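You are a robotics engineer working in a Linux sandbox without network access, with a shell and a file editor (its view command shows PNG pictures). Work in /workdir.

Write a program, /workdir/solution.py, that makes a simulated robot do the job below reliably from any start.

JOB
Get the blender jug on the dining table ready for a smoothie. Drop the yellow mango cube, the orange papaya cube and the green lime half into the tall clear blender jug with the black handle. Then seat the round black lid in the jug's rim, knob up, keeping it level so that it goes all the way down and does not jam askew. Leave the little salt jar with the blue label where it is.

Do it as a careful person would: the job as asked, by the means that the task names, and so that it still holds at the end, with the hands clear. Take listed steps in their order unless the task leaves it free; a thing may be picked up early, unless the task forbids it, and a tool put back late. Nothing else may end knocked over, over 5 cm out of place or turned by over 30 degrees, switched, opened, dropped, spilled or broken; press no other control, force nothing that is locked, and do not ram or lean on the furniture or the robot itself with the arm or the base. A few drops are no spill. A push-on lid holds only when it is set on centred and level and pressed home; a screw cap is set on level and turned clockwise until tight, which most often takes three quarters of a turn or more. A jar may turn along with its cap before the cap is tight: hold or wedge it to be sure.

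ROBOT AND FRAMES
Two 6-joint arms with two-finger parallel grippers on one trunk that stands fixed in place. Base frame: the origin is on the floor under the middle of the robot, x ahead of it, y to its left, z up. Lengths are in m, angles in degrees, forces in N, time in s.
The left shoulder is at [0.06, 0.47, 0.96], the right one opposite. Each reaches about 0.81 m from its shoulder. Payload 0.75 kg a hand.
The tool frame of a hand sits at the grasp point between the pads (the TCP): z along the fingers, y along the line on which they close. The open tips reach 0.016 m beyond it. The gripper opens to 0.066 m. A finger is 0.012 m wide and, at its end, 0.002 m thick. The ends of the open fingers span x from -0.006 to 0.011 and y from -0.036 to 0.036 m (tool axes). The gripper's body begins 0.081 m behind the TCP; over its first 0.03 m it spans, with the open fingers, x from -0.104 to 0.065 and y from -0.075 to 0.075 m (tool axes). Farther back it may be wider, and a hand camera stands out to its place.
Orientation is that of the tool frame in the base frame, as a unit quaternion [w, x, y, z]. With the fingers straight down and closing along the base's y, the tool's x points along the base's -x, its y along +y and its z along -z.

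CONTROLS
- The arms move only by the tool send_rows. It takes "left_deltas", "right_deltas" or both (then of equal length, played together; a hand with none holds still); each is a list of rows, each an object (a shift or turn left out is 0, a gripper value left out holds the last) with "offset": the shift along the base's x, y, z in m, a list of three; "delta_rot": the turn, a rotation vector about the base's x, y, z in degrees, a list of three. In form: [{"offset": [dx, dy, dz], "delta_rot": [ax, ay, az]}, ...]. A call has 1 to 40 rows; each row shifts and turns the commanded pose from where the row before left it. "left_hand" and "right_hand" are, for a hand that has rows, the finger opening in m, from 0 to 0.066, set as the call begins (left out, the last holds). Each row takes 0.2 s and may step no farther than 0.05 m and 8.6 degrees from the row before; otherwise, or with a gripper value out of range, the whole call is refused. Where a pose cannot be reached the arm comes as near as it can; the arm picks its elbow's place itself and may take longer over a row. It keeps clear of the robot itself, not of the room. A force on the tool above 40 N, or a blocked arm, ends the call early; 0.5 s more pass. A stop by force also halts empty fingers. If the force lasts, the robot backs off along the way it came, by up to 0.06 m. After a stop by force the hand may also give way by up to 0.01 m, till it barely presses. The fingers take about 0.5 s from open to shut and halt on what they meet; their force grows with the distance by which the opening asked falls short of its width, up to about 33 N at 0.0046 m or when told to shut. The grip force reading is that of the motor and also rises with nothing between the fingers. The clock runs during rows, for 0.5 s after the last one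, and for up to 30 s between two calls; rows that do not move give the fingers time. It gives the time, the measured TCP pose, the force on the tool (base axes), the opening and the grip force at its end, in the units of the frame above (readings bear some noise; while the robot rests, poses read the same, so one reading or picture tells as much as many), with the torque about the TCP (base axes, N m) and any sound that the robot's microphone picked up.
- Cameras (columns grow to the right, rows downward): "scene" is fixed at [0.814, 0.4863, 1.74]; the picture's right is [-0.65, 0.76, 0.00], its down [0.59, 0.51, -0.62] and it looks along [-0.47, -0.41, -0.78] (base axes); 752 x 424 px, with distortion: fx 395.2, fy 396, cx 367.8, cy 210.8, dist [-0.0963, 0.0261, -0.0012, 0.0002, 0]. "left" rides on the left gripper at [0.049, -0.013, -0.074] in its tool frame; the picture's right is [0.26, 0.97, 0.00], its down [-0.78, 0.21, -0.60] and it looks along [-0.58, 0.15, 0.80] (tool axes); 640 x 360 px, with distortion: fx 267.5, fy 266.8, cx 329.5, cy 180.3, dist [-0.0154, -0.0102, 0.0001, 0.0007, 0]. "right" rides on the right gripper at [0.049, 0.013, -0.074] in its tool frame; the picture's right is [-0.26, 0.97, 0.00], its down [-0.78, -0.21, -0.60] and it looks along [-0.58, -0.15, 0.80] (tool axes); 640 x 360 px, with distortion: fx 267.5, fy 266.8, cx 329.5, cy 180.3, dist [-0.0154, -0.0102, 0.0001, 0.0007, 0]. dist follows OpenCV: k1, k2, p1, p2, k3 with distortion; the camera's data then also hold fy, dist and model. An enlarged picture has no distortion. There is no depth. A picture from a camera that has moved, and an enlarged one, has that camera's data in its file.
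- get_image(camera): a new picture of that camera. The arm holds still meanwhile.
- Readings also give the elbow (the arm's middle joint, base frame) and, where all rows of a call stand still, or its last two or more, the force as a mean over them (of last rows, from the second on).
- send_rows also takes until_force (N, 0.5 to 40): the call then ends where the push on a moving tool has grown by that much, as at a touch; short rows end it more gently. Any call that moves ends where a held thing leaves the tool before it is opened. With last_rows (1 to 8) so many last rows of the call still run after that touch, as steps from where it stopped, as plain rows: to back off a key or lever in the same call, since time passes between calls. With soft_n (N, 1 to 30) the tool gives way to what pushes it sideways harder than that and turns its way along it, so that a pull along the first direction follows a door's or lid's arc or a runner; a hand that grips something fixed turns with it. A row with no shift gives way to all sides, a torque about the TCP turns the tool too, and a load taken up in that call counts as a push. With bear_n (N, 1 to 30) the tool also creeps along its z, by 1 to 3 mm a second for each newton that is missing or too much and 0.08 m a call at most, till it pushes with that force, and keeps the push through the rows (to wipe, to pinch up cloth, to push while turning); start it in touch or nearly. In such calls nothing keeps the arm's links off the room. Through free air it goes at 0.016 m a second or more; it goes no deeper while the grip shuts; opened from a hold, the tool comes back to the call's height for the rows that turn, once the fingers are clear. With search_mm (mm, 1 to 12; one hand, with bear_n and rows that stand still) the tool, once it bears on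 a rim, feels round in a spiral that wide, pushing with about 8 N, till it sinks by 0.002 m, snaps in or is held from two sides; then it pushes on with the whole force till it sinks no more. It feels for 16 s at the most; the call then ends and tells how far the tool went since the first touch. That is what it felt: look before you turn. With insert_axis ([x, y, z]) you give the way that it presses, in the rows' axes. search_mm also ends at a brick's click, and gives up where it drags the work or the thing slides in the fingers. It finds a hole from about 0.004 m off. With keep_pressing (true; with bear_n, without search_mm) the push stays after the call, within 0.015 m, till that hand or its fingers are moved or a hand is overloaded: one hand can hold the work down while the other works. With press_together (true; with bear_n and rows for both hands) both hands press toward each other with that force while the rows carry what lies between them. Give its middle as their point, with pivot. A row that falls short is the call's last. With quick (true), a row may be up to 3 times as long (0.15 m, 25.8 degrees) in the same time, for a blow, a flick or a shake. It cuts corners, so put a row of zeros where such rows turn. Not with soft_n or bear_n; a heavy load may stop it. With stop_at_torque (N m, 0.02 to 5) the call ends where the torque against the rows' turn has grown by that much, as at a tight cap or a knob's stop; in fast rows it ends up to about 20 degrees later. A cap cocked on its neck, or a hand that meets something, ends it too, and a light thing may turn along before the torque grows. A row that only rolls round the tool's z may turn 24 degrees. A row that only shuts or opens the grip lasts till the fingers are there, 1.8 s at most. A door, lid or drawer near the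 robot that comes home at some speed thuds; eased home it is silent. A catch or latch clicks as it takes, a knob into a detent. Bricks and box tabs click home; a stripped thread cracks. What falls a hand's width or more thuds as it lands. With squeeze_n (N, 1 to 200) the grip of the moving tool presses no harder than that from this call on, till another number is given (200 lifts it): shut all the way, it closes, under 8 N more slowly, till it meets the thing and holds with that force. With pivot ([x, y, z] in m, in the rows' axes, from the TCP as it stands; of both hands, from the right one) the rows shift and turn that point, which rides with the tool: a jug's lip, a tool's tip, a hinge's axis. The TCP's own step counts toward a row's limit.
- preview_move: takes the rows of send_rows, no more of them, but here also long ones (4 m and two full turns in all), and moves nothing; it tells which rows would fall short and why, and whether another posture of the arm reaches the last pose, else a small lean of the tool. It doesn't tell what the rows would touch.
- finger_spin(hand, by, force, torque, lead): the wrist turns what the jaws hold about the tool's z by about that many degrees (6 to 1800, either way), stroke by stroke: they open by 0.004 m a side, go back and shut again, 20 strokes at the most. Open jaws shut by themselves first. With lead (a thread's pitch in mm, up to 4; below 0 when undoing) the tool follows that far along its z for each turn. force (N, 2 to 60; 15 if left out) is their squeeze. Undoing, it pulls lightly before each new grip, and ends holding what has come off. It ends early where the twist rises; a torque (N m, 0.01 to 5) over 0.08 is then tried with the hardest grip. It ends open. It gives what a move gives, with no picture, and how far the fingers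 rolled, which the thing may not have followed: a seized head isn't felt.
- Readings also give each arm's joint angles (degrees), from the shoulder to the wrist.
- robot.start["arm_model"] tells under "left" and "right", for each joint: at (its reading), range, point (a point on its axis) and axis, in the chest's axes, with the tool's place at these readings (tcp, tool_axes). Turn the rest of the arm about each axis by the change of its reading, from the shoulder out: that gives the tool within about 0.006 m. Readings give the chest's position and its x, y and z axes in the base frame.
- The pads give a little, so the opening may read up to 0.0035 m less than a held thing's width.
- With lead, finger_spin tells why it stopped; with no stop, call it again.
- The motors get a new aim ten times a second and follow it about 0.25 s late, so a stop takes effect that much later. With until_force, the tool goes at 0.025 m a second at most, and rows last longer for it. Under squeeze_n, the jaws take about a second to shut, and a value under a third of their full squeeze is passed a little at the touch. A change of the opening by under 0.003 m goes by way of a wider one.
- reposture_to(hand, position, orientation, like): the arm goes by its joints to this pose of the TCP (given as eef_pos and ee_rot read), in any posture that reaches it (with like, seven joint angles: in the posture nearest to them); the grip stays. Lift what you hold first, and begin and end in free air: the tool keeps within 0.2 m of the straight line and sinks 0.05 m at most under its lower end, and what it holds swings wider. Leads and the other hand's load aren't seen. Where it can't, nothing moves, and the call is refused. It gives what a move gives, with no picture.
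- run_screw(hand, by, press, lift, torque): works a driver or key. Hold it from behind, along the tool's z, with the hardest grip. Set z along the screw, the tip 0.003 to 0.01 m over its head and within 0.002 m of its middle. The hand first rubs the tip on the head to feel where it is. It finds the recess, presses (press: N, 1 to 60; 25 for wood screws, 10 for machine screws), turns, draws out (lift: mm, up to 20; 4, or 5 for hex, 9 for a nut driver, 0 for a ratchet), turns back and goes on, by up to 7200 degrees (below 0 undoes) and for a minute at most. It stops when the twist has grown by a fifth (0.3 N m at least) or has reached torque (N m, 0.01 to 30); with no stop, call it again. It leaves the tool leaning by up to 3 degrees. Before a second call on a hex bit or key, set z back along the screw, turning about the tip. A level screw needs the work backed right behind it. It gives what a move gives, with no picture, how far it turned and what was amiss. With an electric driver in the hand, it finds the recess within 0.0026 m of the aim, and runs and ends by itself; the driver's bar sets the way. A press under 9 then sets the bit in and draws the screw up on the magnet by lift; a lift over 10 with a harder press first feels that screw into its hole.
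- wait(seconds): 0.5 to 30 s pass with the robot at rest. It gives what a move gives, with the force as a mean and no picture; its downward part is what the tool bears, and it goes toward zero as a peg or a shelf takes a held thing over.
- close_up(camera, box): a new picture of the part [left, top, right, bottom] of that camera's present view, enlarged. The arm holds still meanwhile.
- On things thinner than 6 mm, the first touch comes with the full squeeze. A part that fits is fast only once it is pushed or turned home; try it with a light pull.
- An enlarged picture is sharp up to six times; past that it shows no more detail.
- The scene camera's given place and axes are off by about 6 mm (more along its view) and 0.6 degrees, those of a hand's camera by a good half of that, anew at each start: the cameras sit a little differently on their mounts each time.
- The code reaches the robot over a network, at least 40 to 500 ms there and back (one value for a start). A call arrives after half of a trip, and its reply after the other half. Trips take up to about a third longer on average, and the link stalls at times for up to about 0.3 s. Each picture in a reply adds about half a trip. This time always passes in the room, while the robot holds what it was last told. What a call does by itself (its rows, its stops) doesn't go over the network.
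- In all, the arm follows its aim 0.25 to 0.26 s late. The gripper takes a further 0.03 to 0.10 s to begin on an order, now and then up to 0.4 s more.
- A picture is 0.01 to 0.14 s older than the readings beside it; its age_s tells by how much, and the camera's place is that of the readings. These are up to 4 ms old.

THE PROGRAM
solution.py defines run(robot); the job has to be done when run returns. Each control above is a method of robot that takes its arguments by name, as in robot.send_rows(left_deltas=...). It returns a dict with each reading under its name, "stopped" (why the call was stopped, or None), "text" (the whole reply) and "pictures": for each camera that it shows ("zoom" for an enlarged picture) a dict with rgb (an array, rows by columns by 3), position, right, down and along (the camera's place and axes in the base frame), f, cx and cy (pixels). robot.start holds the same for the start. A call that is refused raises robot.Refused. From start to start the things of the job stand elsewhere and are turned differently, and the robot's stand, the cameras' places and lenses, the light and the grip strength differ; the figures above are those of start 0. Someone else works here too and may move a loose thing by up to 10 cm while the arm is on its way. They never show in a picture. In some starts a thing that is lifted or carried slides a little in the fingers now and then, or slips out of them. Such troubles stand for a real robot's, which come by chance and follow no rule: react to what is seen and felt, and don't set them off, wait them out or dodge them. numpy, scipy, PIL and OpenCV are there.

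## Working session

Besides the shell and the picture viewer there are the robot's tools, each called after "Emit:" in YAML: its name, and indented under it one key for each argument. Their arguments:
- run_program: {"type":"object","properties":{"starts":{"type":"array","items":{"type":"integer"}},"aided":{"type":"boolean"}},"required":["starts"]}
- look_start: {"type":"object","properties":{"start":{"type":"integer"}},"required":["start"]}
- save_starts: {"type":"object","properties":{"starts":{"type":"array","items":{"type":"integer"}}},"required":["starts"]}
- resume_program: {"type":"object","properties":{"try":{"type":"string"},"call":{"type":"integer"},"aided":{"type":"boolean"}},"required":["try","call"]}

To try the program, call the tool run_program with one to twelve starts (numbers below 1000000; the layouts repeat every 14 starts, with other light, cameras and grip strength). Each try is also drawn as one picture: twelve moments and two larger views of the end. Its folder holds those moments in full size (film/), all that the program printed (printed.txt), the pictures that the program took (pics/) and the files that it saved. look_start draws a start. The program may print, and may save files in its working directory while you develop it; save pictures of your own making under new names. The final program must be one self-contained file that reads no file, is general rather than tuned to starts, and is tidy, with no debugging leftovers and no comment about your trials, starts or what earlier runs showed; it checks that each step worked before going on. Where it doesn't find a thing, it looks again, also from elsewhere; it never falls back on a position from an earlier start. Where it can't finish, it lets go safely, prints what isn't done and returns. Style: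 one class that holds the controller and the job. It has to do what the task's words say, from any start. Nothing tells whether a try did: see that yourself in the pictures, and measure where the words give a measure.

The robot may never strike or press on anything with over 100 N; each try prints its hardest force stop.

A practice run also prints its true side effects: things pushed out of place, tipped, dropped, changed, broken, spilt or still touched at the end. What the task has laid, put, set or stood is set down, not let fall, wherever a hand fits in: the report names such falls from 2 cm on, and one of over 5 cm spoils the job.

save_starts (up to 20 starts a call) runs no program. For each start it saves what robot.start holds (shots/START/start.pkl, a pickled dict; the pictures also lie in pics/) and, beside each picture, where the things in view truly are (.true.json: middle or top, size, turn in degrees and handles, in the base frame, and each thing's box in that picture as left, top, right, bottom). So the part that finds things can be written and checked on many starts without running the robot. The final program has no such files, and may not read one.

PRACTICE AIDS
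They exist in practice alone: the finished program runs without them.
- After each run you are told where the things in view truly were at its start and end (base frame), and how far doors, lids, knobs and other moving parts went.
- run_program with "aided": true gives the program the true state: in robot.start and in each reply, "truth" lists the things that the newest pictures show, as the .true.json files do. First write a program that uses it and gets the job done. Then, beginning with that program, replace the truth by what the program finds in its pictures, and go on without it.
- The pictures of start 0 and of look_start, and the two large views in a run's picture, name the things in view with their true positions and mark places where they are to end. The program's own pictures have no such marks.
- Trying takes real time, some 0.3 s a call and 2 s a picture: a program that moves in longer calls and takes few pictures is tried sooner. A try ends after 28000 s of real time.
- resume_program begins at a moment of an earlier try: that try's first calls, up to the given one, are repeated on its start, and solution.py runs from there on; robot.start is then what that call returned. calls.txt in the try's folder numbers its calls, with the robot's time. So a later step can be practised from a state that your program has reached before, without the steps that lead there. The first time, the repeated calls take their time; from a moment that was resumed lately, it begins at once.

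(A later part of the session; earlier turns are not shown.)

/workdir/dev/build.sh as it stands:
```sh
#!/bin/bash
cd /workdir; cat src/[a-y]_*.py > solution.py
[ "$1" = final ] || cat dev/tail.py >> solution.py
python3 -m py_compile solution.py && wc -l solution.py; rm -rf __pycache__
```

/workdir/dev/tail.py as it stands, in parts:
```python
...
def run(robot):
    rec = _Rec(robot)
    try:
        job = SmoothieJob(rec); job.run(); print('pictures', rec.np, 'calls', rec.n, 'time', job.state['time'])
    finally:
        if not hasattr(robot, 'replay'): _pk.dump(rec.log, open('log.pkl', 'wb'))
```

```bash
cd /workdir && sed -n 1,400p src/f_job.py
```

```text
# ---------------------------------------------------------------- the job

TRIES = 5
ON_TABLE = (0.02, 0.02, 0.004, 0.01, 0.01, 1e-3)  # spread of a pose that is sought on the table
ANYWHERE = (0.02, 0.02, 0.02, 0.06, 0.06, 1e-3)
STANDOFFS = ((0.12, 0.025), (0.04, 0.005), (0.0, 0.004))  # how far back from a grasp the hand looks; the miss allowed
SEAT = (JUG_HEIGHT - PLUG_DEPTH) * UP  # the seated lid's foot, from the jug's
HOVER, NEAR, HOME = PLUG_DEPTH + 0.035, PLUG_DEPTH + 0.007, -0.004  # heights of the lid above its seat
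STEEPEST_TILT = 62 * DEG  # any more and the hand's camera touches the lid


class SmoothieJob:
    """Holds the controller of both arms, what is known of the table, and the steps of the job."""

    def __init__(self, robot):
        self.robot = robot
        self.state = robot.start
        self.command = {hand: self.joints(hand) for hand in HANDS}
        self.lag = {hand: LAG.copy() for hand in HANDS}
        self.held = dict.fromkeys(HANDS)
        self.load = {hand: np.zeros((0, 4)) for hand in HANDS}  # balls that cover what a hand holds
        self.grip_pose = {}  # where a held thing's foot and its axis lie in the tool frame
        self.mount = {hand: Fit(np.zeros(6), None, 0.6, 0) for hand in HANDS}  # errors of the hand cameras' places
        self.scene_shift = np.zeros(3)  # takes the scene camera's frame to that of the arms
        self.cameras = {}  # the newest whole view of each camera
        self.things = {}  # the poses of what stands on the table
        self.lost = set()  # things that are no longer where they were last seen
        self.scene_spots = {}  # where the newest scene picture plainly showed things, without the shift
        self.handle = np.arange(0, 360, 20) * DEG
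        self.jug_seen_by = {}  # the jug's pose in each camera that watches the lid go on
        self.in_jug = set()
        self.lid_seated = False

    # ------------------------------------------------------------ moving

    def pose(self, hand):
        w, x, y, z = self.state[hand + "_ee_rot"]
        return np.array(self.state[hand + "_eef_pos"], float), Rotation.from_quat([x, y, z, w]).as_matrix()

    def joints(self, hand):
        twist = self.state[hand + "_joint angles"][4] * DEG
        return joint_angles(hand, *self.pose(hand), -twist if hand == "left" else twist)

    def send(self, hand, commands, **options):
        """Commands joint angles one after the other and lets the arm come to rest. False if it was stopped."""
        rows = []
        for command in commands:
            rows += rows_between(hand, self.command[hand], command)
            self.command[hand] = command
        rows.append({"offset": [0.0, 0.0, 0.0]})
        for first in range(0, len(rows), 40):
            self.state = self.robot.send_rows(**{hand + "_deltas": rows[first:first + 40]}, **options)
            if self.state["stopped"]:
                self.command[hand] = self.joints(hand)
                return False
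        return True

    def follow(self, hand, path, step=0.035):
        """Goes through joint angles, commanding each joint ahead by what its friction and sag hold it back."""
        start = previous = self.joints(hand)
        lead, lag = self.command[hand] - start, self.lag[hand]
        backward, moved, commands = np.zeros(6, int), np.zeros(6, bool), []
        for goal in path:
            moving = np.abs(goal - previous) * LEVERS > 0.0004
            backward = np.where(moving, goal < previous, backward)
            lead = np.where(moving, -lag[backward, range(6)], lead)
            count = int(1.4 * travel(goal - previous) / step) + 1
            shares = np.arange(1, count + 1) / count
            commands += [previous + (goal - previous) * moving * (s - 0.1 * np.sin(2 * np.pi * s)) + lead for s in shares]
            previous, moved = goal, moved | moving
        if not self.send(hand, commands):
            return False
        reached = self.joints(hand)
        surprise = (reached - self.command[hand] - lag[backward, range(6)]) * moved
        stuck = moved & (np.abs(reached - start) < 0.3 * np.abs(previous - start))
        lag[backward, range(6)] += surprise + 0.08 * stuck * (2 * backward - 1) * (LAG[1] - LAG[0])
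        other = lag[1 - backward, range(6)] + surprise * (np.abs(previous - start) > 3 * DEG)
        width = np.clip((lag[backward, range(6)] - other) * (2 * backward - 1), 0.2 * (LAG[1] - LAG[0]), 2 * (LAG[1] - LAG[0]))
        lag[1 - backward, range(6)] = lag[backward, range(6)] - width * (2 * backward - 1)
        return True

    def settle(self, hand, goal, tolerance):
        for _ in range(4):
            if np.linalg.norm(tool_pose(hand, goal)[0] - self.pose(hand)[0]) < tolerance:
                break
            if not self.follow(hand, [goal]):
                return False
        return True

    def move(self, hand, goal, tolerance=0.006, ignore=None, step=0.035):
        """Goes to joint angles by a way that keeps clear of things. False if there is none or the arm was stopped."""
        path = None if goal is None else self.route(hand, goal, ignore)
        return path is not None and self.follow(hand, path, step) and self.settle(hand, goal, tolerance)

    def shift(self, hand, offset, step=0.02):
        """Moves the tool by an offset, or by as much of it as can be reached."""
        position, axes = self.pose(hand)
        now = self.joints(hand)
        for share in (1.0, 0.7, 0.4, 0.2):
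            if np.linalg.norm(position + share * offset - HAND * axes[:, 2] - SHOULDERS[hand]) < REACH + 0.004:
                return self.follow(hand, [joint_angles(hand, position + share * offset, axes, now[3])], step)
        return False

    def back_off(self, hand, distance=0.06):
        """Draws the hand back along its fingers and upward."""
        return self.shift(hand, distance * unit(0.7 * UP - self.pose(hand)[1][:, 2]))

    def park(self, hand):
        goal = reaching_upright(hand, SHOULDERS[hand] + (0.24, 0.0, 0.2))
        return travel(goal - self.joints(hand)) < 0.03 or self.move(hand, goal, 0.03, step=0.045)

    def obstacles(self, ignore):
        """Upright cylinders (x, y, radius, top) that cover the things."""
        sizes = {"jug": (JUG_RADIUS, JUG_HEIGHT), "lid": (LID_RADIUS, 0.04), "salt": (JAR_RADIUS, JAR_HEIGHT)}
        cylinders = [(*SHOULDERS["left"][:2], 0.0, TABLE - 1)]
        for name, pose in self.things.items():
            if name == ignore:
                continue
            radius, height = sizes.get(name, (0.025, 0.027))
            cylinders.append((*pose[:2], radius, pose[2] + height))
            if name == "jug":
                cylinders += [(*(pose[:3] + 0.095 * level_direction(yaw))[:2], 0.025, TABLE + 0.187) for yaw in self.handle]
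        return np.array(cylinders)

    def clearance(self, hand, joints, ignore=None, table=True):
        """The least gap from the arm and its load to the things and the other arm, for rows of joint angles."""
        middles, radii = arm_balls(hand, joints, self.load[hand])
        cylinders = self.obstacles(ignore)
        beside = np.linalg.norm(middles[:, :, None, :2] - cylinders[:, :2], axis=-1) - cylinders[:, 2]
        above = middles[:, :, 2:] - cylinders[:, 3]
        gaps = (np.hypot(beside.clip(0), above.clip(0)) + np.maximum(beside, above).clip(max=0)).min(-1)
        others, other_radii = arm_balls(OTHER[hand], self.joints(OTHER[hand]), self.load[OTHER[hand]])
        gaps = np.minimum(gaps, (np.linalg.norm(middles[:, :, None] - others[0], axis=-1) - other_radii).min(-1))
        if table:
            gaps = np.minimum(gaps, middles[:, :, 2] - TABLE)
        return (gaps - radii).min(-1)

    def waypoints(self, hand, ends):
        """Joint angles to go by between two others: above and behind each, and high and drawn in."""
        points, poses = [], [tool_pose(hand, end) for end in ends]
        for end, (position, axes) in zip(ends, poses):
            for offset in (0.06 * UP, 0.14 * UP, 0.22 * UP, -0.08 * axes[:, 2], 0.1 * UP - 0.12 * axes[:, 2]):
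                points.append(reaching(hand, position + offset, axes))
        tilt = min(np.arctan2(np.hypot(*axes[:2, 2]), -axes[2, 2]) for _, axes in poses)
        for azimuth in np.linspace(ends[0][0], ends[1][0], 3):
            for radius, height in ((0.3, 1.02), (0.3, 1.16), (0.45, 1.02), (0.45, 1.14), (0.58, 1.13), (0.66, 1.12)):
                spot = SHOULDERS[hand] * (1, 1, 0) + radius * level_direction(azimuth) + height * UP
                points.append(reaching_upright(hand, spot, tilt))
        return [point for point in points if point is not None]

    def route(self, hand, goal, ignore):
        """The cheapest path to the goal over waypoints, where nearness to things costs extra; None if there is none."""
        ends = np.array([self.joints(hand), goal])
        nodes = np.array([*ends, *self.waypoints(hand, ends)]) if travel(goal - ends[0]) > 0.02 else ends
        end_gaps, end_places = self.clearance(hand, ends, ignore), arm_frames(hand, ends)[2]
        queue, visited = [(0.0, 0.0, [0])], set()
        while queue:
            _, cost, path = heapq.heappop(queue)
            if path[-1] == 1:
                return list(nodes[path[1:]])
            if path[-1] in visited:
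                continue
            visited.add(path[-1])
            samples = np.linspace(nodes[path[-1]], nodes, 24, axis=1).reshape(-1, 6)
            gaps = self.clearance(hand, samples, ignore)
            from_ends = np.linalg.norm(arm_frames(hand, samples)[2][:, None] - end_places, axis=-1)
            needed = np.minimum((end_gaps + 0.15 * from_ends).min(1) - 0.006, 0.025)
            free = (gaps > needed).reshape(len(nodes), -1).all(1)
            nearness = (((0.06 - gaps).clip(0) / 0.02) ** 2).reshape(len(nodes), -1).mean(1)
            costs = cost + travel(nodes - nodes[path[-1]]) * (1 + nearness) + 0.08
            for k in np.flatnonzero(free):
                if k not in visited:
                    heapq.heappush(queue, (costs[k] + travel(goal - nodes[k]), costs[k], path + [int(k)]))
        return None

    # ------------------------------------------------------------ gripping

    def set_fingers(self, hand, opening, **options):
        return self.send(hand, [self.command[hand]], **{hand + "_hand": opening}, **options)

    def grip(self, hand, name):
        """Shuts the fingers on a thing and lifts it. False if they come up empty."""
        self.set_fingers(hand, 0.0, squeeze_n=200 if name == "lid" else 15)
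        position, axes = self.pose(hand)
        foot = self.things.pop(name)[:3]
        if name == "lid":
            balls = [(*(foot + 0.056 * level_direction(a) + 0.016 * UP), 0.018) for a in np.arange(0, 360, 30) * DEG]
        else:
            balls = [(*(foot + 0.012 * UP), 0.028 if name == "lime" else 0.02)]
        self.held[hand], self.load[hand] = name, np.array(balls)
        self.load[hand][:, :3] = (self.load[hand][:, :3] - position) @ axes
        self.grip_pose[hand] = (foot - position) @ axes, UP @ axes
        if self.holds(hand):
            self.shift(hand, 0.05 * (UP if name == "lid" else -axes[:, 2]), 0.015)
        return self.holds(hand)

    def holds(self, hand):
        """Whether the hand still has its load; if it has not, it is opened."""
        if self.held[hand] and self.state["stopped"]:
            self.set_fingers(hand, 0.0)
        if self.held[hand] and self.state[hand + "_gripper_width"] < 0.012:
            self.release(hand)
        return self.held[hand] is not None

    def release(self, hand):
        self.held[hand], self.load[hand] = None, np.zeros((0, 4))
        for _ in range(3):
            self.set_fingers(hand, OPEN)
            if self.state[hand + "_gripper_width"] > OPEN - 0.003:
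                break

    def load_pose(self, hand):
        """Where the foot of the held thing is, and where its axis points."""
        position, axes = self.pose(hand)
        return position + axes @ self.grip_pose[hand][0], axes @ self.grip_pose[hand][1]

    def placing(self, hand, foot, levelling=1.0):
        """Joint angles that bring the held thing's foot to a place, upright as far as the levelling says."""
        axes = turn(levelling * np.cross(self.load_pose(hand)[1], UP)) @ self.pose(hand)[1]
        for _ in range(3):
            position = foot - axes @ self.grip_pose[hand][0]
            ahead = axes[:, 2] if axes[2, 2] > -0.97 else -axes[:, 0]
            axes = turn(UP * (bearing(hand, position) - np.arctan2(ahead[1], ahead[0]))) @ axes
        return reaching(hand, foot - axes @ self.grip_pose[hand][0], axes)

    def put_down(self, hand, near):
        """Sets the held thing down on a free part of the table, close to a place if it can."""
        options = []
        for spot in itertools.product(np.arange(0.35, 0.56, 0.04), np.arange(-0.22, 0.35, 0.04), [TABLE]):
            above, down = (self.placing(hand, np.array(spot) + height * UP) for height in (0.05, -0.002))
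            if above is not None and down is not None:
                gap = self.clearance(hand, [above, down], table=False).min()
                options.append((np.linalg.norm(spot[:2] - near[:2]) + 20 * max(0.05 - gap, 0), spot, above, down))
        for _, spot, above, down in sorted(options, key=lambda option: option[0])[:3]:
            if self.move(hand, above) and self.follow(hand, [down], 0.008):
                self.things[self.held[hand]] = upright(spot)
                self.release(hand)
                return self.back_off(hand)
            if not self.holds(hand):
                break
        return False

    # ------------------------------------------------------------ looking

    def view_of(self, camera, picture):
        """A picture with its camera's place corrected and the robot's own parts marked as hidden."""
        view = make_view(picture)
        if camera == "scene":
            view["origin"] += self.scene_shift
        else:
            position, axes = self.pose(camera)
            view["origin"] -= axes @ self.mount[camera].pose[:3]
            for side in (1, -1):
                corners = finger_outline(side, self.state[camera + "_gripper_width"])
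                root = [corners[k] + (corners[k] - corners[tip]) * more for k, tip in ((0, 1), (4, 3)) for more in (0.3, 0.7, 1)]
                paint(view, view["hidden"], position + np.vstack([corners, root]) @ axes.T, view["f"][0] / 70)
        ball = rounded_box((2, 2, 2), 1) - UP
        for hand in set(HANDS) - {camera}:
            middles, radii = arm_balls(hand, self.joints(hand), np.zeros((0, 4)))
            for middle, radius in zip(middles[0], radii):
                paint(view, view["hidden"], middle + ball * (radius + 0.008))
        return view

    def check_mount(self, hand, picture):
        """Finds from the fingers in a picture where the camera truly sits on its hand."""
        view, (position, axes) = make_view(picture), self.pose(hand)
        view["origin"], view["axes"] = (view["origin"] - position) @ axes, axes.T @ view["axes"]
        edges = finger_edges(view, self.state[hand + "_gripper_width"])
        fit = best_fit(view, edges, [np.zeros(6)], (0.004, 0.004, 0.004, 0.003, 0.003, 0.006), 0.008)
        if fit.share > self.mount[hand].share:
            self.mount[hand] = fit

    def look(self, camera, picture=None):
        picture = picture or self.robot.get_image(camera=camera)["pictures"][camera]
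        if camera in HANDS and self.held[camera] is None and self.mount[camera].share < 0.85:
            self.check_mount(camera, picture)
        self.cameras[camera] = self.view_of(camera, picture)
        return self.cameras[camera]

    def zoom(self, camera, foot, height, radius):
        """An enlarged view of an upright cylinder; the camera has not moved since its last whole view."""
        whole = self.cameras[camera]
        pixels = project(whole, foot + lathe((radius, -0.02), (radius, height), steps=12))
        size = whole["hidden"].shape[::-1]
        low = np.clip(pixels.min(0), 0, np.subtract(size, 40))
        box = [int(edge) for edge in (*low, *np.clip(pixels.max(0), low + 40, size))]
        return self.view_of(camera, self.robot.close_up(camera=camera, box=box)["pictures"]["zoom"])

    def without_lid(self, view, pose=None):
        """The view with the lid counted as hidden: at a given pose, or else if it is held or on the jug."""
        if pose is None and "lid" in self.things and self.things["lid"][2] > TABLE + 0.1:
            pose = self.things["lid"]
        for hand in HANDS:
            if pose is None and self.held[hand] == "lid":
                pose = upright(self.load_pose(hand)[0])
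        if pose is None:
            return view
        return dict(view, hidden=paint(view, view["hidden"].copy(), place(pose, np.vstack(LID)), view["f"][0] / 100))

    def locate(self, view, name, sigma=ON_TABLE):
        """The jug's or the lid's pose in a view, sought at its last place and then all over the table, or None."""
        view = self.without_lid(view)
        edges, parts = (jug_edges(view), [FOOT]) if name == "jug" else (lid_edges(view), LID)
        if name in self.things:
            fit = best_fit(view, edges, [self.things[name]], sigma, 0.012)
            if fit.share > 0.68 and fit.found > 40:
                return fit.pose
        fit = best_fit(view, edges, [upright(spot) for spot in dark_places(view, parts, WORK_AREA, 8)], sigma, 0.015)
        return fit.pose if fit.share > 0.6 and fit.found > (90 if name == "jug" else 50) else None

    def sightings(self, view, names):
        """The poses of those of the named things that a view shows on the table. Notes the fruit that it shows in the jug."""
        found = {name: self.locate(view, name) for name in {"jug", "lid"} & {"jug", *names}}
        jug = self.things.get("jug") if found["jug"] is None else found["jug"]
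        found = {name: standing(pose) for name, pose in found.items() if pose is not None and name in names}
        for name, middle in colour_patches(view):
            if name in names and name not in found and (jug is None or not is_in_jug(view, middle, jug)):
                found[name] = standing(middle)
        if jug is not None:
            self.note_contents(view, jug, names - set(found))
        return found

    def note_contents(self, view, jug, names):
        for name, middle in colour_patches(view, 0.35):
            name = "mango" if name == "salt" else name  # the glass can pass for the salt jar's body
            if name in names and not self.knows(name) and is_in_jug(view, middle, jug):
                self.in_jug.add(name)
                self.things.pop(name, None)

    def loose_things(self):
        """The things that are to be sought on the table."""
        names = {"jug", "lid", "salt", *FRUITS} - set(self.held.values()) - self.in_jug
        return {name for name in names if name not in self.things or self.things[name][2] < TABLE + 0.1}

    def survey(self, picture=None):
        """Brings what is known of the table up to date with the scene camera."""
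        view, names = self.look("scene", picture), self.loose_things()
        found, last_jug = self.sightings(view, names), self.things.get("jug")
        self.scene_spots = {}
        for name in names & {*found, *self.things}:
            pose = found.get(name, self.things.get(name))
            around = pose[:3] + lathe((0.05 if name in ("jug", "lid") else 0.015, 0.02), steps=12)
            plain = visible(view, project(view, around)).mean() > 0.7
            if name in found and (plain or name not in self.things or name in self.lost
                                  or np.linalg.norm(pose[:2] - self.things[name][:2]) > 0.01):
                self.things[name] = np.r_[pose[:5], self.things.get(name, pose)[5]]
                self.lost.discard(name)
                if plain:
                    self.scene_spots[name] = pose[:3] - self.scene_shift
            elif name not in found and plain:
                self.lost.add(name)
        if "jug" in found and (last_jug is None or np.linalg.norm(found["jug"][:2] - last_jug[:2]) > 0.01):
            self.study_jug(first=last_jug is None)

    def study_jug(self, first):
        """Finds the handle in an enlarged view. The jug's size also shows how far off the scene camera's height is."""
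        view = self.without_lid(self.zoom("scene", self.things["jug"][:3], JUG_HEIGHT + 0.01, 0.125))
        fit = best_fit(view, jug_edges(view), [self.things["jug"]], (0.02, 0.02, 0.012, 0.012, 0.012, 1e-3), 0.01)
        self.handle = handle_directions(view, fit.pose) if fit.share > 0.6 else np.arange(0, 360, 20) * DEG
        if first and fit.share > 0.7:
            self.scene_shift[2] += TABLE - fit.pose[2]
            self.survey()

    def watching(self, hand):
        """Joint angles from which the hand's camera sees the whole jug between its fingers, or None."""
        rim, options = self.things["jug"][:3] + JUG_HEIGHT * UP, []
        for swing, distance, tilt in itertools.product((0, -20, 20, -40, 40), (0.215, 0.26), (22, 30)):
            azimuth = bearing(hand, rim) + swing * DEG
            position = rim - distance * level_direction(azimuth) + distance * np.tan((45 - tilt) * DEG) * UP
            joints = reaching(hand, position + 0.01 * UP, tool_axes(azimuth, tilt * DEG))
            if joints is not None and self.clearance(hand, joints)[0] > 0.04:
                options.append(joints)
        return options[0] if options else None

    def lookouts(self, name):
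        """Hands with joint angles from which to search the table, and for a fruit first the jug."""
        if name in FRUITS and "jug" in self.things:
            yield from ((hand, self.watching(hand)) for hand in HANDS)
        for radius, azimuth in itertools.product((0.28, 0.42), (-45, -15, -75, 10)):
            for hand, side in (("left", 1), ("right", -1)):
                spot = SHOULDERS[hand] + radius * level_direction(side * azimuth * DEG) + 0.21 * UP
                yield hand, reaching_upright(hand, spot)

    def knows(self, name):
        return name in self.in_jug or (name in self.things and name not in self.lost)

    def find(self, name, looks=18):
        """Makes sure where a thing is: by the scene camera and, if that fails, by the hands' cameras from elsewhere."""
        self.survey()
        if name in FRUITS and not self.knows(name) and self.knows("jug"):
            self.note_contents(self.zoom("scene", self.things["jug"][:3], JUG_HEIGHT, 0.1), self.things["jug"], {name})
        for hand, joints in itertools.islice(self.lookouts(name), looks):
            if self.knows(name):
                break
            if self.held[hand] is None and self.move(hand, joints, 0.03):
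                found = self.sightings(self.look(hand), {other for other in self.loose_things() if not self.knows(other)})
                self.things.update(found)
                self.lost -= set(found)
```

```bash
cd /workdir && sed -n 401,900p src/f_job.py
```

```text
                self.park(hand)
        return self.knows(name)

    def look_closely(self, hand, name, spread):
        """A thing's pose as the hand's camera sees it, or None. The spread is the doubt in its height."""
        view, last = self.look(hand), self.things[name]
        if name == "lid":
            edges, sigma = lid_edges(view, with_knob=True), (0.02, 0.02, spread, 0.04, 0.04, 1e-3)
            fit = best_fit(view, edges, [last], sigma, 1.5 * spread)
            if fit.share < 0.55:
                spots = dark_places(view, LID, [last[:2] - 0.12, last[:2] + 0.12], 6)
                fit = best_fit(view, edges, [last] + [upright(spot) for spot in spots], sigma, 0.012)
            return fit.pose if fit.share > 0.5 and fit.found > 25 else None
        patches = colour_patches(view)
        if "salt" not in self.things:
            self.things.update({kind: standing(middle) for kind, middle in patches if kind == "salt"})
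        middles = [middle for kind, middle in patches if kind == name and np.linalg.norm(middle[:2] - last[:2]) < 0.15]
        if not middles:
            return None
        line = middles[0] - view["origin"]
        guess = standing(middles[0])[:3] + line * (last[2] - TABLE) / line[2]
        shapes, yaws = (DOMES, [0]) if name == "lime" else (CUBES, np.arange(0, 180, 30) * DEG)
        sigma = (0.01, 0.01, spread, 0.02, 0.02, 1e-3 if name == "lime" else 0.5)
        fits = [best_fit(view, fruit_edges(view, name, shape), [upright(guess, yaw) for yaw in yaws], sigma, 0.006)
                for shape in shapes]
        fit = max(fits, key=lambda fit: fit.share + 0.1 * (fit is fits[0]))
        return fit.pose if fit.share > 0.5 else upright(guess, last[5])

    def align_scene(self, name, limit):
        """Shifts the scene camera's frame so that it has a thing where the hand has just seen it."""
        if name in self.scene_spots:
            change = (self.things[name][:3] - self.scene_spots[name] - self.scene_shift) * (1, 1, 0)
            if np.linalg.norm(change) < limit and np.linalg.norm((self.scene_shift + change)[:2]) < 0.045:
                self.scene_shift += change
                for other in set(self.things) - {name}:
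                    self.things[other][:3] += change

    # ------------------------------------------------------------ picking up

    def grasp_point(self, name, axes):
        """Where the tool must be to hold a thing with these axes."""
        pose = self.things[name]
        if name == "lid":
            return pose[:3] + (KNOB_MIDDLE + 0.004) * UP - axes @ (PADS + 0.002 * UP)
        return pose[:3] + 0.0125 * UP - axes @ PADS

    def approach(self, hand, name, grasp, standoff):
        """Joint angles that stand back from a grasp, which is a swing from the arm's plane and a tilt."""
        axes = tool_axes(bearing(hand, self.things[name]) + grasp[0], grasp[1])
        return reaching(hand, self.grasp_point(name, axes) - standoff * axes[:, 2], axes)

    def choose_grasp(self, hand, name, tilts):
        """The best grasp, after its cost: clear of other things, upright, and square on a cube."""
        pose, now, best = self.things[name], self.pose(hand)[1], (np.inf, None)
        for swing, tilt in itertools.product(sorted(np.arange(-90, 91, 7.5) * DEG, key=abs), tilts):
            azimuth = bearing(hand, pose) + swing
            askew = abs((azimuth - pose[5] + 45 * DEG) % (90 * DEG) - 45 * DEG) if name in ("mango", "papaya") else 0
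            cost = 0.5 * abs(swing) + tilt + (askew / (12 * DEG)) ** 2 + 0.1 * np.linalg.norm(tool_axes(azimuth, tilt) - now)
            if cost < best[0]:
                joints = [self.approach(hand, name, (swing, tilt), standoff) for standoff in (-0.01, 0.04, 0.08, 0.13)]
                if all(angles is not None for angles in joints):
                    gap = self.clearance(hand, joints, name, table=False).min()
                    cost += (max(0.04 - gap, 0) / 0.012) ** 2 + 2 * np.ptp(np.array(joints)[:, 3])
                    if gap > 0.004 and cost < best[0]:
                        best = (cost, (swing, tilt))
        return best

    def take(self, hand, name, tilts):
        """Steers the hand onto a thing, looking at it from ever closer, then grips and lifts it."""
        stage, grasp = 0, None
        for _ in range(14):
            standoff, allowed = STANDOFFS[stage]
            if grasp is None or self.approach(hand, name, grasp, standoff) is None:
                grasp = self.choose_grasp(hand, name, tilts)[1]
            if grasp is None or not self.move(hand, self.approach(hand, name, grasp, standoff), allowed / 2,
                                              name if stage else None, 0.035 if stage < 2 else 0.012):
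                break
            aimed = self.things[name].copy()
            if stage == 0:
                self.survey()
            seen = self.look_closely(hand, name, 0.004 if stage else 0.01)
            if seen is not None:
                self.things[name] = seen
                self.lost.discard(name)
                self.align_scene(name, 0.012 if stage else 0.04)
            elif stage == 0 and np.linalg.norm(self.things[name][:2] - aimed[:2]) < 0.02:
                self.lost.add(name)
                break
            position, axes = self.pose(hand)
            miss = np.inf if seen is None else np.linalg.norm(self.grasp_point(name, axes) - standoff * axes[:, 2] - position)
            if stage == 0:
                stage, grasp = int(miss < allowed), None
            elif miss < allowed and stage == 2:
                return self.grip(hand, name)
            elif miss < allowed:
                stage += 1
            elif miss > 0.03 or (stage == 2 and miss > 0.009):
                self.back_off(hand, 0.04)
                stage, grasp = (0, None) if miss > 0.03 else (1, grasp)
        if stage:
            self.back_off(hand)
        return False

    # ------------------------------------------------------------ fruit

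    def over_jug(self, hand, height):
        """Joint angles that hold a fruit over the jug's opening, about that high above the rim, or None."""
        rim = self.things["jug"][:3] + JUG_HEIGHT * UP
        for short, more in itertools.product((0.005, 0.015, 0.025), (0.0, 0.015, -0.015, 0.03, -0.03)):
            joints = reaching_upright(hand, rim - short * level_direction(bearing(hand, rim)) + (height + more) * UP, 20 * DEG)
            if joints is not None and self.clearance(hand, joints)[0] > 0.012:
                return joints
        return None

    def drop_in_jug(self, hand):
        """Carries the held fruit over the jug and lets go once the jug is seen to stand under it."""
        for _ in range(TRIES):
            aimed = self.things["jug"].copy()
            arrived = (self.move(hand, self.over_jug(hand, 0.085), 0.008) and self.holds(hand)
                       and self.move(hand, self.over_jug(hand, 0.047), 0.004, step=0.02))
            if not self.holds(hand) or not self.find("jug"):
                return False
            if arrived and np.linalg.norm(self.things["jug"][:2] - aimed[:2]) < 0.01:
                self.release(hand)
                return True
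        return False

    def add_fruit(self, name):
        """Gets a fruit into the jug, picking it up anew as often as it slips or lands beside it."""
        tilts, dropped = np.arange(0, 51, 5) * DEG, False
        for attempt in range(TRIES + 1):
            if not self.find(name, 6 if dropped else 18):
                return dropped
            if name in self.in_jug or attempt == TRIES or not self.knows("jug") and not self.find("jug"):
                break
            costs = {hand: self.choose_grasp(hand, name, tilts)[0] + (0 if self.over_jug(hand, 0.047) is not None else 100)
                     for hand in HANDS}
            hand = min(HANDS, key=costs.get)
            self.park(OTHER[hand])
            if self.take(hand, name, tilts):
                dropped = costs[hand] < 100 and self.drop_in_jug(hand)
                if self.holds(hand):
                    self.put_down(hand, np.array([0.38, 0.0]))
                    if self.held[hand]:
                        break
            self.park(hand)
        return name in self.in_jug

    # ------------------------------------------------------------ lid

    def seating_tilts(self, hand):
        """The tilts of the fingers with which a hand can hold the lid level over the jug."""
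        joints = reaching_upright(hand, self.things["jug"][:3] + SEAT + (HOVER + KNOB_MIDDLE + 0.015) * UP, 25 * DEG)
        return [] if joints is None else np.arange(np.pi - joints[[1, 2, 4]].sum(), STEEPEST_TILT + 0.01, 4 * DEG)

    def post_watcher(self, watcher):
        """Brings a hand to watch the jug, and measures the jug in its view and in the scene's."""
        self.jug_seen_by = {}
        if self.find("jug"):
            seen = {"scene": self.things["jug"]}
            if self.move(watcher, self.watching(watcher), 0.02):
                self.wait(0.5)
                seen[watcher] = self.locate(self.look(watcher), "jug", ANYWHERE)
            for camera, pose in seen.items():
                if pose is not None:
                    view = self.without_lid(self.zoom(camera, pose[:3], JUG_HEIGHT + 0.08, 0.085))
                    fit = best_fit(view, jug_edges(view), [pose], ANYWHERE, 0.008)
                    if fit.share > 0.55 and fit.found > 70:
                        self.jug_seen_by[camera] = fit.pose
        return bool(self.jug_seen_by)

    def wait(self, seconds):
        self.state = self.robot.wait(seconds=seconds)

    def measure_in(self, camera, expected, reach):
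        """The lid's offset from its seat and its lean, with their covariance, from one picture; or None."""
        jug = self.jug_seen_by[camera]
        view = self.zoom(camera, jug[:3], JUG_HEIGHT + 0.08, 0.085)
        guess = np.r_[place(jug, SEAT + expected[:3]), jug[3:5] + expected[3:], 0.0]
        lid = best_fit(view, lid_edges(view), [guess], (0.02, 0.02, 0.02, 0.15, 0.15, 1e-3), reach)
        if lid.share < 0.5 or lid.found < 30:
            return None
        view = self.without_lid(view, lid.pose)
        again = best_fit(view, jug_edges(view), [jug], (0.01, 0.01, 0.0005, 0.002, 0.002, 1e-3), 0.006)
        if again.share < 0.55 or again.found < 30:
            return None
        if np.linalg.norm(again.pose[:2] - jug[:2]) > 0.002:
            jug = self.jug_seen_by[camera] = again.pose
        offset = (lid.pose[:3] - jug[:3]) @ turn([*jug[3:5], 0]) - SEAT
        line = np.r_[lid.pose[:3] - view["origin"], 0, 0]
        doubt = lid.covariance[:5, :5] + np.outer(line, line) * 0.005 ** 2 + np.diag(np.square([4e-4] * 3 + [0.01] * 2))
        return np.r_[offset, lid.pose[3:5] - jug[3:5]], doubt

    def measure_lid(self, expected, reach=0.008):
        """The lid's offset from its seat (x, y, z) and its lean (about x, y) from the watching cameras, or None."""
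        results = [result for camera in self.jug_seen_by if (result := self.measure_in(camera, expected, reach))]
        if not results:
            return None
        weights = [np.linalg.inv(doubt) for _, doubt in results]
        return np.linalg.solve(sum(weights), sum(w @ value for w, (value, _) in zip(weights, results)))

    def measure_held_lid(self, hand, reach):
        """Measures the held lid, and sets the jug's place and the lid's lean in the hand to match."""
        foot, axis = self.load_pose(hand)
        measured = self.measure_lid(np.r_[foot - self.things["jug"][:3] - SEAT, np.cross(UP, axis)[:2]], reach)
        if measured is not None:
            self.things["jug"][:3] = foot - measured[:3] - SEAT
            self.grip_pose[hand] = self.grip_pose[hand][0], turn([*measured[3:], 0]) @ UP @ self.pose(hand)[1]
        return measured

    def lid_at(self, hand, height, short=0.0):
        """Joint angles that hold the lid at a height over its seat, as level as the arm can, or None."""
        seat = self.things["jug"][:3] + SEAT
        foot = seat + height * UP - short * level_direction(bearing(hand, seat))
        return next((joints for levelling in (1.0, 0.7, 0.4, 0.0)
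                     if (joints := self.placing(hand, foot, levelling)) is not None), None)

    def is_home(self, measured):
        return (measured is not None and np.linalg.norm(measured[:2]) < 0.008 and measured[2] < 0.003
                and np.linalg.norm(measured[3:]) < 2.2 * DEG)

    def line_up_lid(self, hand):
        """Brings the lid level and centred to just above the rim. False if that cannot be done or seen."""
        height = HOVER
        if not self.move(hand, self.lid_at(hand, height), 0.003, step=0.025):
            return False
        for attempt in range(9):
            measured = self.measure_held_lid(hand, 0.01 if attempt else 0.02) if self.holds(hand) else None
            if measured is None:
                return False
            aside, lean = np.linalg.norm(measured[:2]), np.linalg.norm(measured[3:])
            if height == NEAR and aside < 0.0012 + 0.0002 * attempt and lean < (1 + 0.3 * attempt) * DEG:
                return True
            height = NEAR if aside < 0.012 and lean < 4 * DEG else HOVER
            goal = self.lid_at(hand, height)
            if goal is None or not (self.follow(hand, [goal], 0.01) and self.settle(hand, goal, 0.0009)):
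                return False
        return False

    def press_lid_home(self, hand):
        """Lowers the lined-up lid into the rim and presses it lightly. Whether it is then seen to be home."""
        free_lag, home = self.lag[hand].copy(), False
        path = [self.lid_at(hand, height) for height in (PLUG_DEPTH, PLUG_DEPTH / 3, HOME)]
        for _ in range(3):
            if any(joints is None for joints in path) or not self.follow(hand, path, 0.004) or not self.holds(hand):
                break
            measured = self.measure_held_lid(hand, 0.008)
            if measured is None or measured[2] > PLUG_DEPTH - 0.003 or np.linalg.norm(measured[3:]) > 4 * DEG:
                break
            if self.is_home(measured) and len(path) == 1:
                home = True
                break
            path = [self.lid_at(hand, min(measured[2], 0) + HOME)]
        self.lag[hand] = free_lag
        self.send(hand, [self.joints(hand) - free_lag.mean(0)])
        return home

    def seat_lid(self, hand):
        """Seats the held lid while the other hand and the scene camera watch, lets go and checks it."""
        for _ in range(3):
            if not self.holds(hand) or not self.move(hand, self.lid_at(hand, HOVER + 0.02, 0.2), 0.015):
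                return
            if not self.holds(hand) or not self.post_watcher(OTHER[hand]):
                return
            if self.line_up_lid(hand) and self.press_lid_home(hand):
                self.release(hand)
                self.things["lid"] = upright(self.things["jug"][:3] + SEAT)
                self.back_off(hand, 0.07)
                self.park(hand)
                return
            self.shift(hand, 0.03 * UP)

    def check_lid(self):
        """Looks whether the lid, with no hand on it, sits in the rim; if it lies askew there, notes its pose."""
        measured = self.measure_lid(np.zeros(5), 0.012)
        self.lid_seated = self.is_home(measured)
        if measured is not None:
            self.things["lid"] = np.r_[self.things["jug"][:3] + SEAT + measured[:3], measured[3:], 0.0]
        else:
            self.things.pop("lid", None)

    def close_jug(self):
        """Gets the lid seated, by way of a place on the table where the hand that reaches the jug can take it."""
        for _ in range(TRIES):
            if self.lid_seated or not (self.find("jug") and (self.knows("lid") or self.find("lid"))):
                return
            tilts = {hand: self.seating_tilts(hand) for hand in HANDS}
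            able = [hand for hand in HANDS if len(tilts[hand])]
            if not able:
                return
            costs = {hand: self.choose_grasp(hand, "lid", tilts[hand])[0] for hand in HANDS}
            direct = min(costs.values()) < np.inf
            if not direct:
                tilts = dict.fromkeys(HANDS, np.arange(25, 61, 5) * DEG)
                costs = {hand: self.choose_grasp(hand, "lid", tilts[hand])[0] for hand in HANDS}
            hand = min(HANDS, key=costs.get)
            self.park(OTHER[hand])
            self.jug_seen_by = {}
            if self.take(hand, "lid", tilts[hand]) and direct:
                self.seat_lid(hand)
            if self.holds(hand):
                self.park(OTHER[hand])
                if not self.put_down(hand, np.array([0.4, 0.3 * SHOULDERS[able[0]][1]])) and self.held[hand]:
                    return
            elif self.jug_seen_by:
                self.park(hand)
                self.check_lid()
            for hand in HANDS:
                self.park(hand)

    # ------------------------------------------------------------ all of it

    def finish(self):
        """Sets down whatever is still held and takes both hands clear."""
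        for hand in HANDS:
            if self.holds(hand):
                self.put_down(hand, self.pose(hand)[0])
            self.park(hand)

    def run(self):
        added = []
        try:
            for hand in HANDS:
                self.look(hand, self.robot.start["pictures"][hand])
            self.survey(self.robot.start["pictures"]["scene"])
            self.find("salt", looks=1)
            added = [name for name in FRUITS if self.add_fruit(name)]
            if len(added) == len(FRUITS):
                self.close_jug()
        except self.robot.Refused as refusal:
            print("A call was refused:", refusal)
        self.finish()
        for name in FRUITS:
            if name not in added:
                print(f"Not done: the {name} is not in the jug.")
            elif name not in self.in_jug:
                print(f"Not sure: the {name} was let go over the jug but not seen in it.")
        print("The lid is seated." if self.lid_seated else "Not done: the lid is not seated.")


def run(robot):
    SmoothieJob(robot).run()
```

```bash
cd /workdir && sed -i "s/if not hasattr(robot, 'replay'): _pk.dump/_pk.dump/" dev/tail.py && dev/build.sh && cat runs/010_start7/printed.txt | cut -c1-220
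```

```text
1320 solution.py
[  2 t  0.0] survey lime(-8.1 7.6 0.0) lid(-4.4 10.6 0.5) papaya(-7.9 12.9 0.0) salt(633.0 211.4 820.0) jug(-6.6 11.9 0.0) mango(-5.3 11.2 0.0) shift (0.0 0.0 -5.6) h2
[  7 t  6.5] look_closely l mango tilt 1 in tool (-7.1 -7.5 112.1) vs true (2.4 5.7 1.8) lean/yaw (-0.0 0.0 42.1) share 0.92
[  9 t  9.8] look_closely l mango tilt 0 in tool (-2.8 -2.2 42.4) vs true (1.4 3.4 -1.9) lean/yaw (-0.1 -0.2 40.6) share 0.89
[ 11 t 11.8] look_closely l mango tilt 0 in tool (-0.7 -2.7 1.2) vs true (1.2 2.0 -2.6) lean/yaw (0.0 -0.2 40.4) share 0.88
[ 13 t 16.5] grip mango -> True width 0.0275
   .. call 17 heard thud
[ 17 t 23.2] release l at (595.5 -24.9 1073.2) tilt 60 jug est (-0.6 1.9 0.0) shift (6.2 -9.7 -5.6)
[ 23 t 33.4] look_closely l papaya tilt 19 in tool (-6.4 -0.5 116.7) vs true (1.6 3.1 -4.5) lean/yaw (0.1 0.1 -29.8) share 0.92
[ 27 t 38.1] look_closely l papaya tilt 10 in tool (2.3 -2.1 41.5) vs true (-0.3 1.1 -4.2) lean/yaw (0.0 0.0 -29.7) share 0.86
[ 30 t 41.4] look_closely l papaya tilt 10 in tool (-2.3 -0.9 0.2) vs true (0.8 -0.6 -3.8) lean/yaw (0.1 0.0 -29.9) share 0.85
[ 32 t 46.9] grip papaya -> True width 0.0239
[ 35 t 52.3] survey  LOST {'salt'}
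   .. call 36 heard thud
[ 36 t 53.7] release l at (597.6 -27.0 1070.8) tilt 62 jug est (1.4 -2.1 0.0) shift (8.4 -13.7 -5.6)
[ 42 t 63.9] look_closely l lime tilt 2 in tool (-3.3 12.5 115.5) vs true (5.3 7.3 -4.5) lean/yaw (0.0 0.0 0.0) share 0.92
[ 44 t 65.7] look_closely l lime NOT SEEN 0.29 19
[ 48 t 68.5] look_closely l lime NOT SEEN 0.92 79
[ 51 t 70.7] look_closely l lime tilt 0 in tool (1.0 1.5 126.1) vs true (4.4 8.9 -4.5) lean/yaw (0.0 0.0 0.0) share 0.92
[ 55 t 74.7] look_closely l lime tilt 0 in tool (-2.7 -4.6 36.9) vs true (2.3 4.4 -1.7) lean/yaw (0.0 0.1 -0.0) share 0.92
[ 57 t 75.9] look_closely l lime tilt 0 in tool (0.0 -0.4 38.7) vs true (2.8 4.5 -1.2) lean/yaw (0.0 0.1 0.0) share 0.91
[ 59 t 78.5] look_closely l lime tilt 1 in tool (0.4 -1.6 -0.2) vs true (2.0 2.7 -1.1) lean/yaw (0.1 0.2 0.0) share 0.80
[ 61 t 82.6] grip lime -> True width 0.049
   .. call 68 heard thud
[ 68 t 94.8] release l at (598.6 -20.2 1070.6) tilt 60 jug est (2.6 7.0 0.0) shift (9.5 -4.7 -5.6)
[ 74 t106.2] look_closely r lid tilt 57 in tool (1.9 -14.5 128.4) vs true (17.6 -2.5 -6.0) lean/yaw (-1.3 3.3 0.0) share 0.76
[ 78 t111.2] look_closely r lid tilt 57 in tool (5.3 1.5 27.3) vs true (5.5 -9.3 -2.0) lean/yaw (-0.4 0.4 0.0) share 0.68
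[ 81 t113.5] look_closely r lid tilt 57 in tool (0.9 1.4 38.8) vs true (3.9 -9.5 -2.2) lean/yaw (-0.4 -0.7 0.0) share 0.75
[ 84 t117.5] look_closely r lid tilt 57 in tool (-2.2 -2.2 1.8) vs true (7.4 -8.0 -1.4) lean/yaw (-1.2 1.8 0.0) share 0.68
[ 86 t121.5] grip lid -> True width 0.0499
[ 93 t129.6] post_watcher scene (5.9 -7.1 -1.8) (-0.2 0.1) left (1.5 11.1 -4.3) (2.7 -0.8) 0.86/168 0.84/207
[ 98 t137.4] measure_lid (1.7 -3.4 50.6)(-0.7 -0.9) TRUE (1.5 -0.9 51.5) tilt 1 | s (2.8 -2.1 48.4)(0.7 -0.9) 0.90/47 0.83/115 | l (-3.3 0.6 53.0)(-1.4 -0.5) 0.81/88 0.82/164
[105 t143.9] measure_lid (1.6 0.9 19.6)(0.2 -0.4) TRUE (1.5 2.1 20.5) tilt 0 | s (1.0 0.2 20.4)(1.3 -0.4) 0.90/44 0.86/87 | l (-0.1 2.2 20.9)(-0.5 -0.3) 0.93/99 0.79/141
[112 t149.2] measure_lid (0.6 -0.7 19.8)(0.2 -0.2) TRUE (0.5 1.1 20.5) tilt 0 | s (0.2 -0.9 19.7)(1.2 -0.3) 0.90/45 0.86/86 | l (-0.8 0.5 21.0)(-0.5 -0.1) 0.89/94 0.80/143
[115 t152.6] measure_lid (0.9 0.2 -1.6)(-0.1 -0.4) TRUE (0.5 1.1 -0.5) tilt 0 | s (0.2 -0.1 -1.1)(1.0 -0.5) 0.90/44 0.88/78 | l (1.2 0.1 -1.4)(-0.7 -0.5) 0.93/98 0.78/107
[118 t154.1] measure_lid (1.5 0.7 -1.6)(-0.1 -0.3) TRUE (0.5 2.1 -0.5) tilt 0 | s (1.2 1.0 -2.1)(1.0 -0.5) 0.90/43 0.87/76 | l (1.8 0.6 -1.4)(-0.8 -0.4) 0.94/98 0.75/104
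[119 t155.5] press_lid_home -> True
[120 t157.1] release r at (597.0 -39.5 1053.6) tilt 58 jug est (5.3 -5.6 -1.2) shift (11.6 -18.7 -5.6)
[124 t163.7] measure_lid (1.5 1.3 -1.4)(-0.0 -0.3) TRUE (1.5 2.1 -0.5) tilt 0 | s (0.4 -0.5 1.2)(0.5 0.2) 0.93/116 0.88/92 | l (2.2 1.0 -1.5)(-0.6 -0.6) 0.95/127 0.78/108
The lid is seated.
pictures 53 calls 125 time 167.8
```

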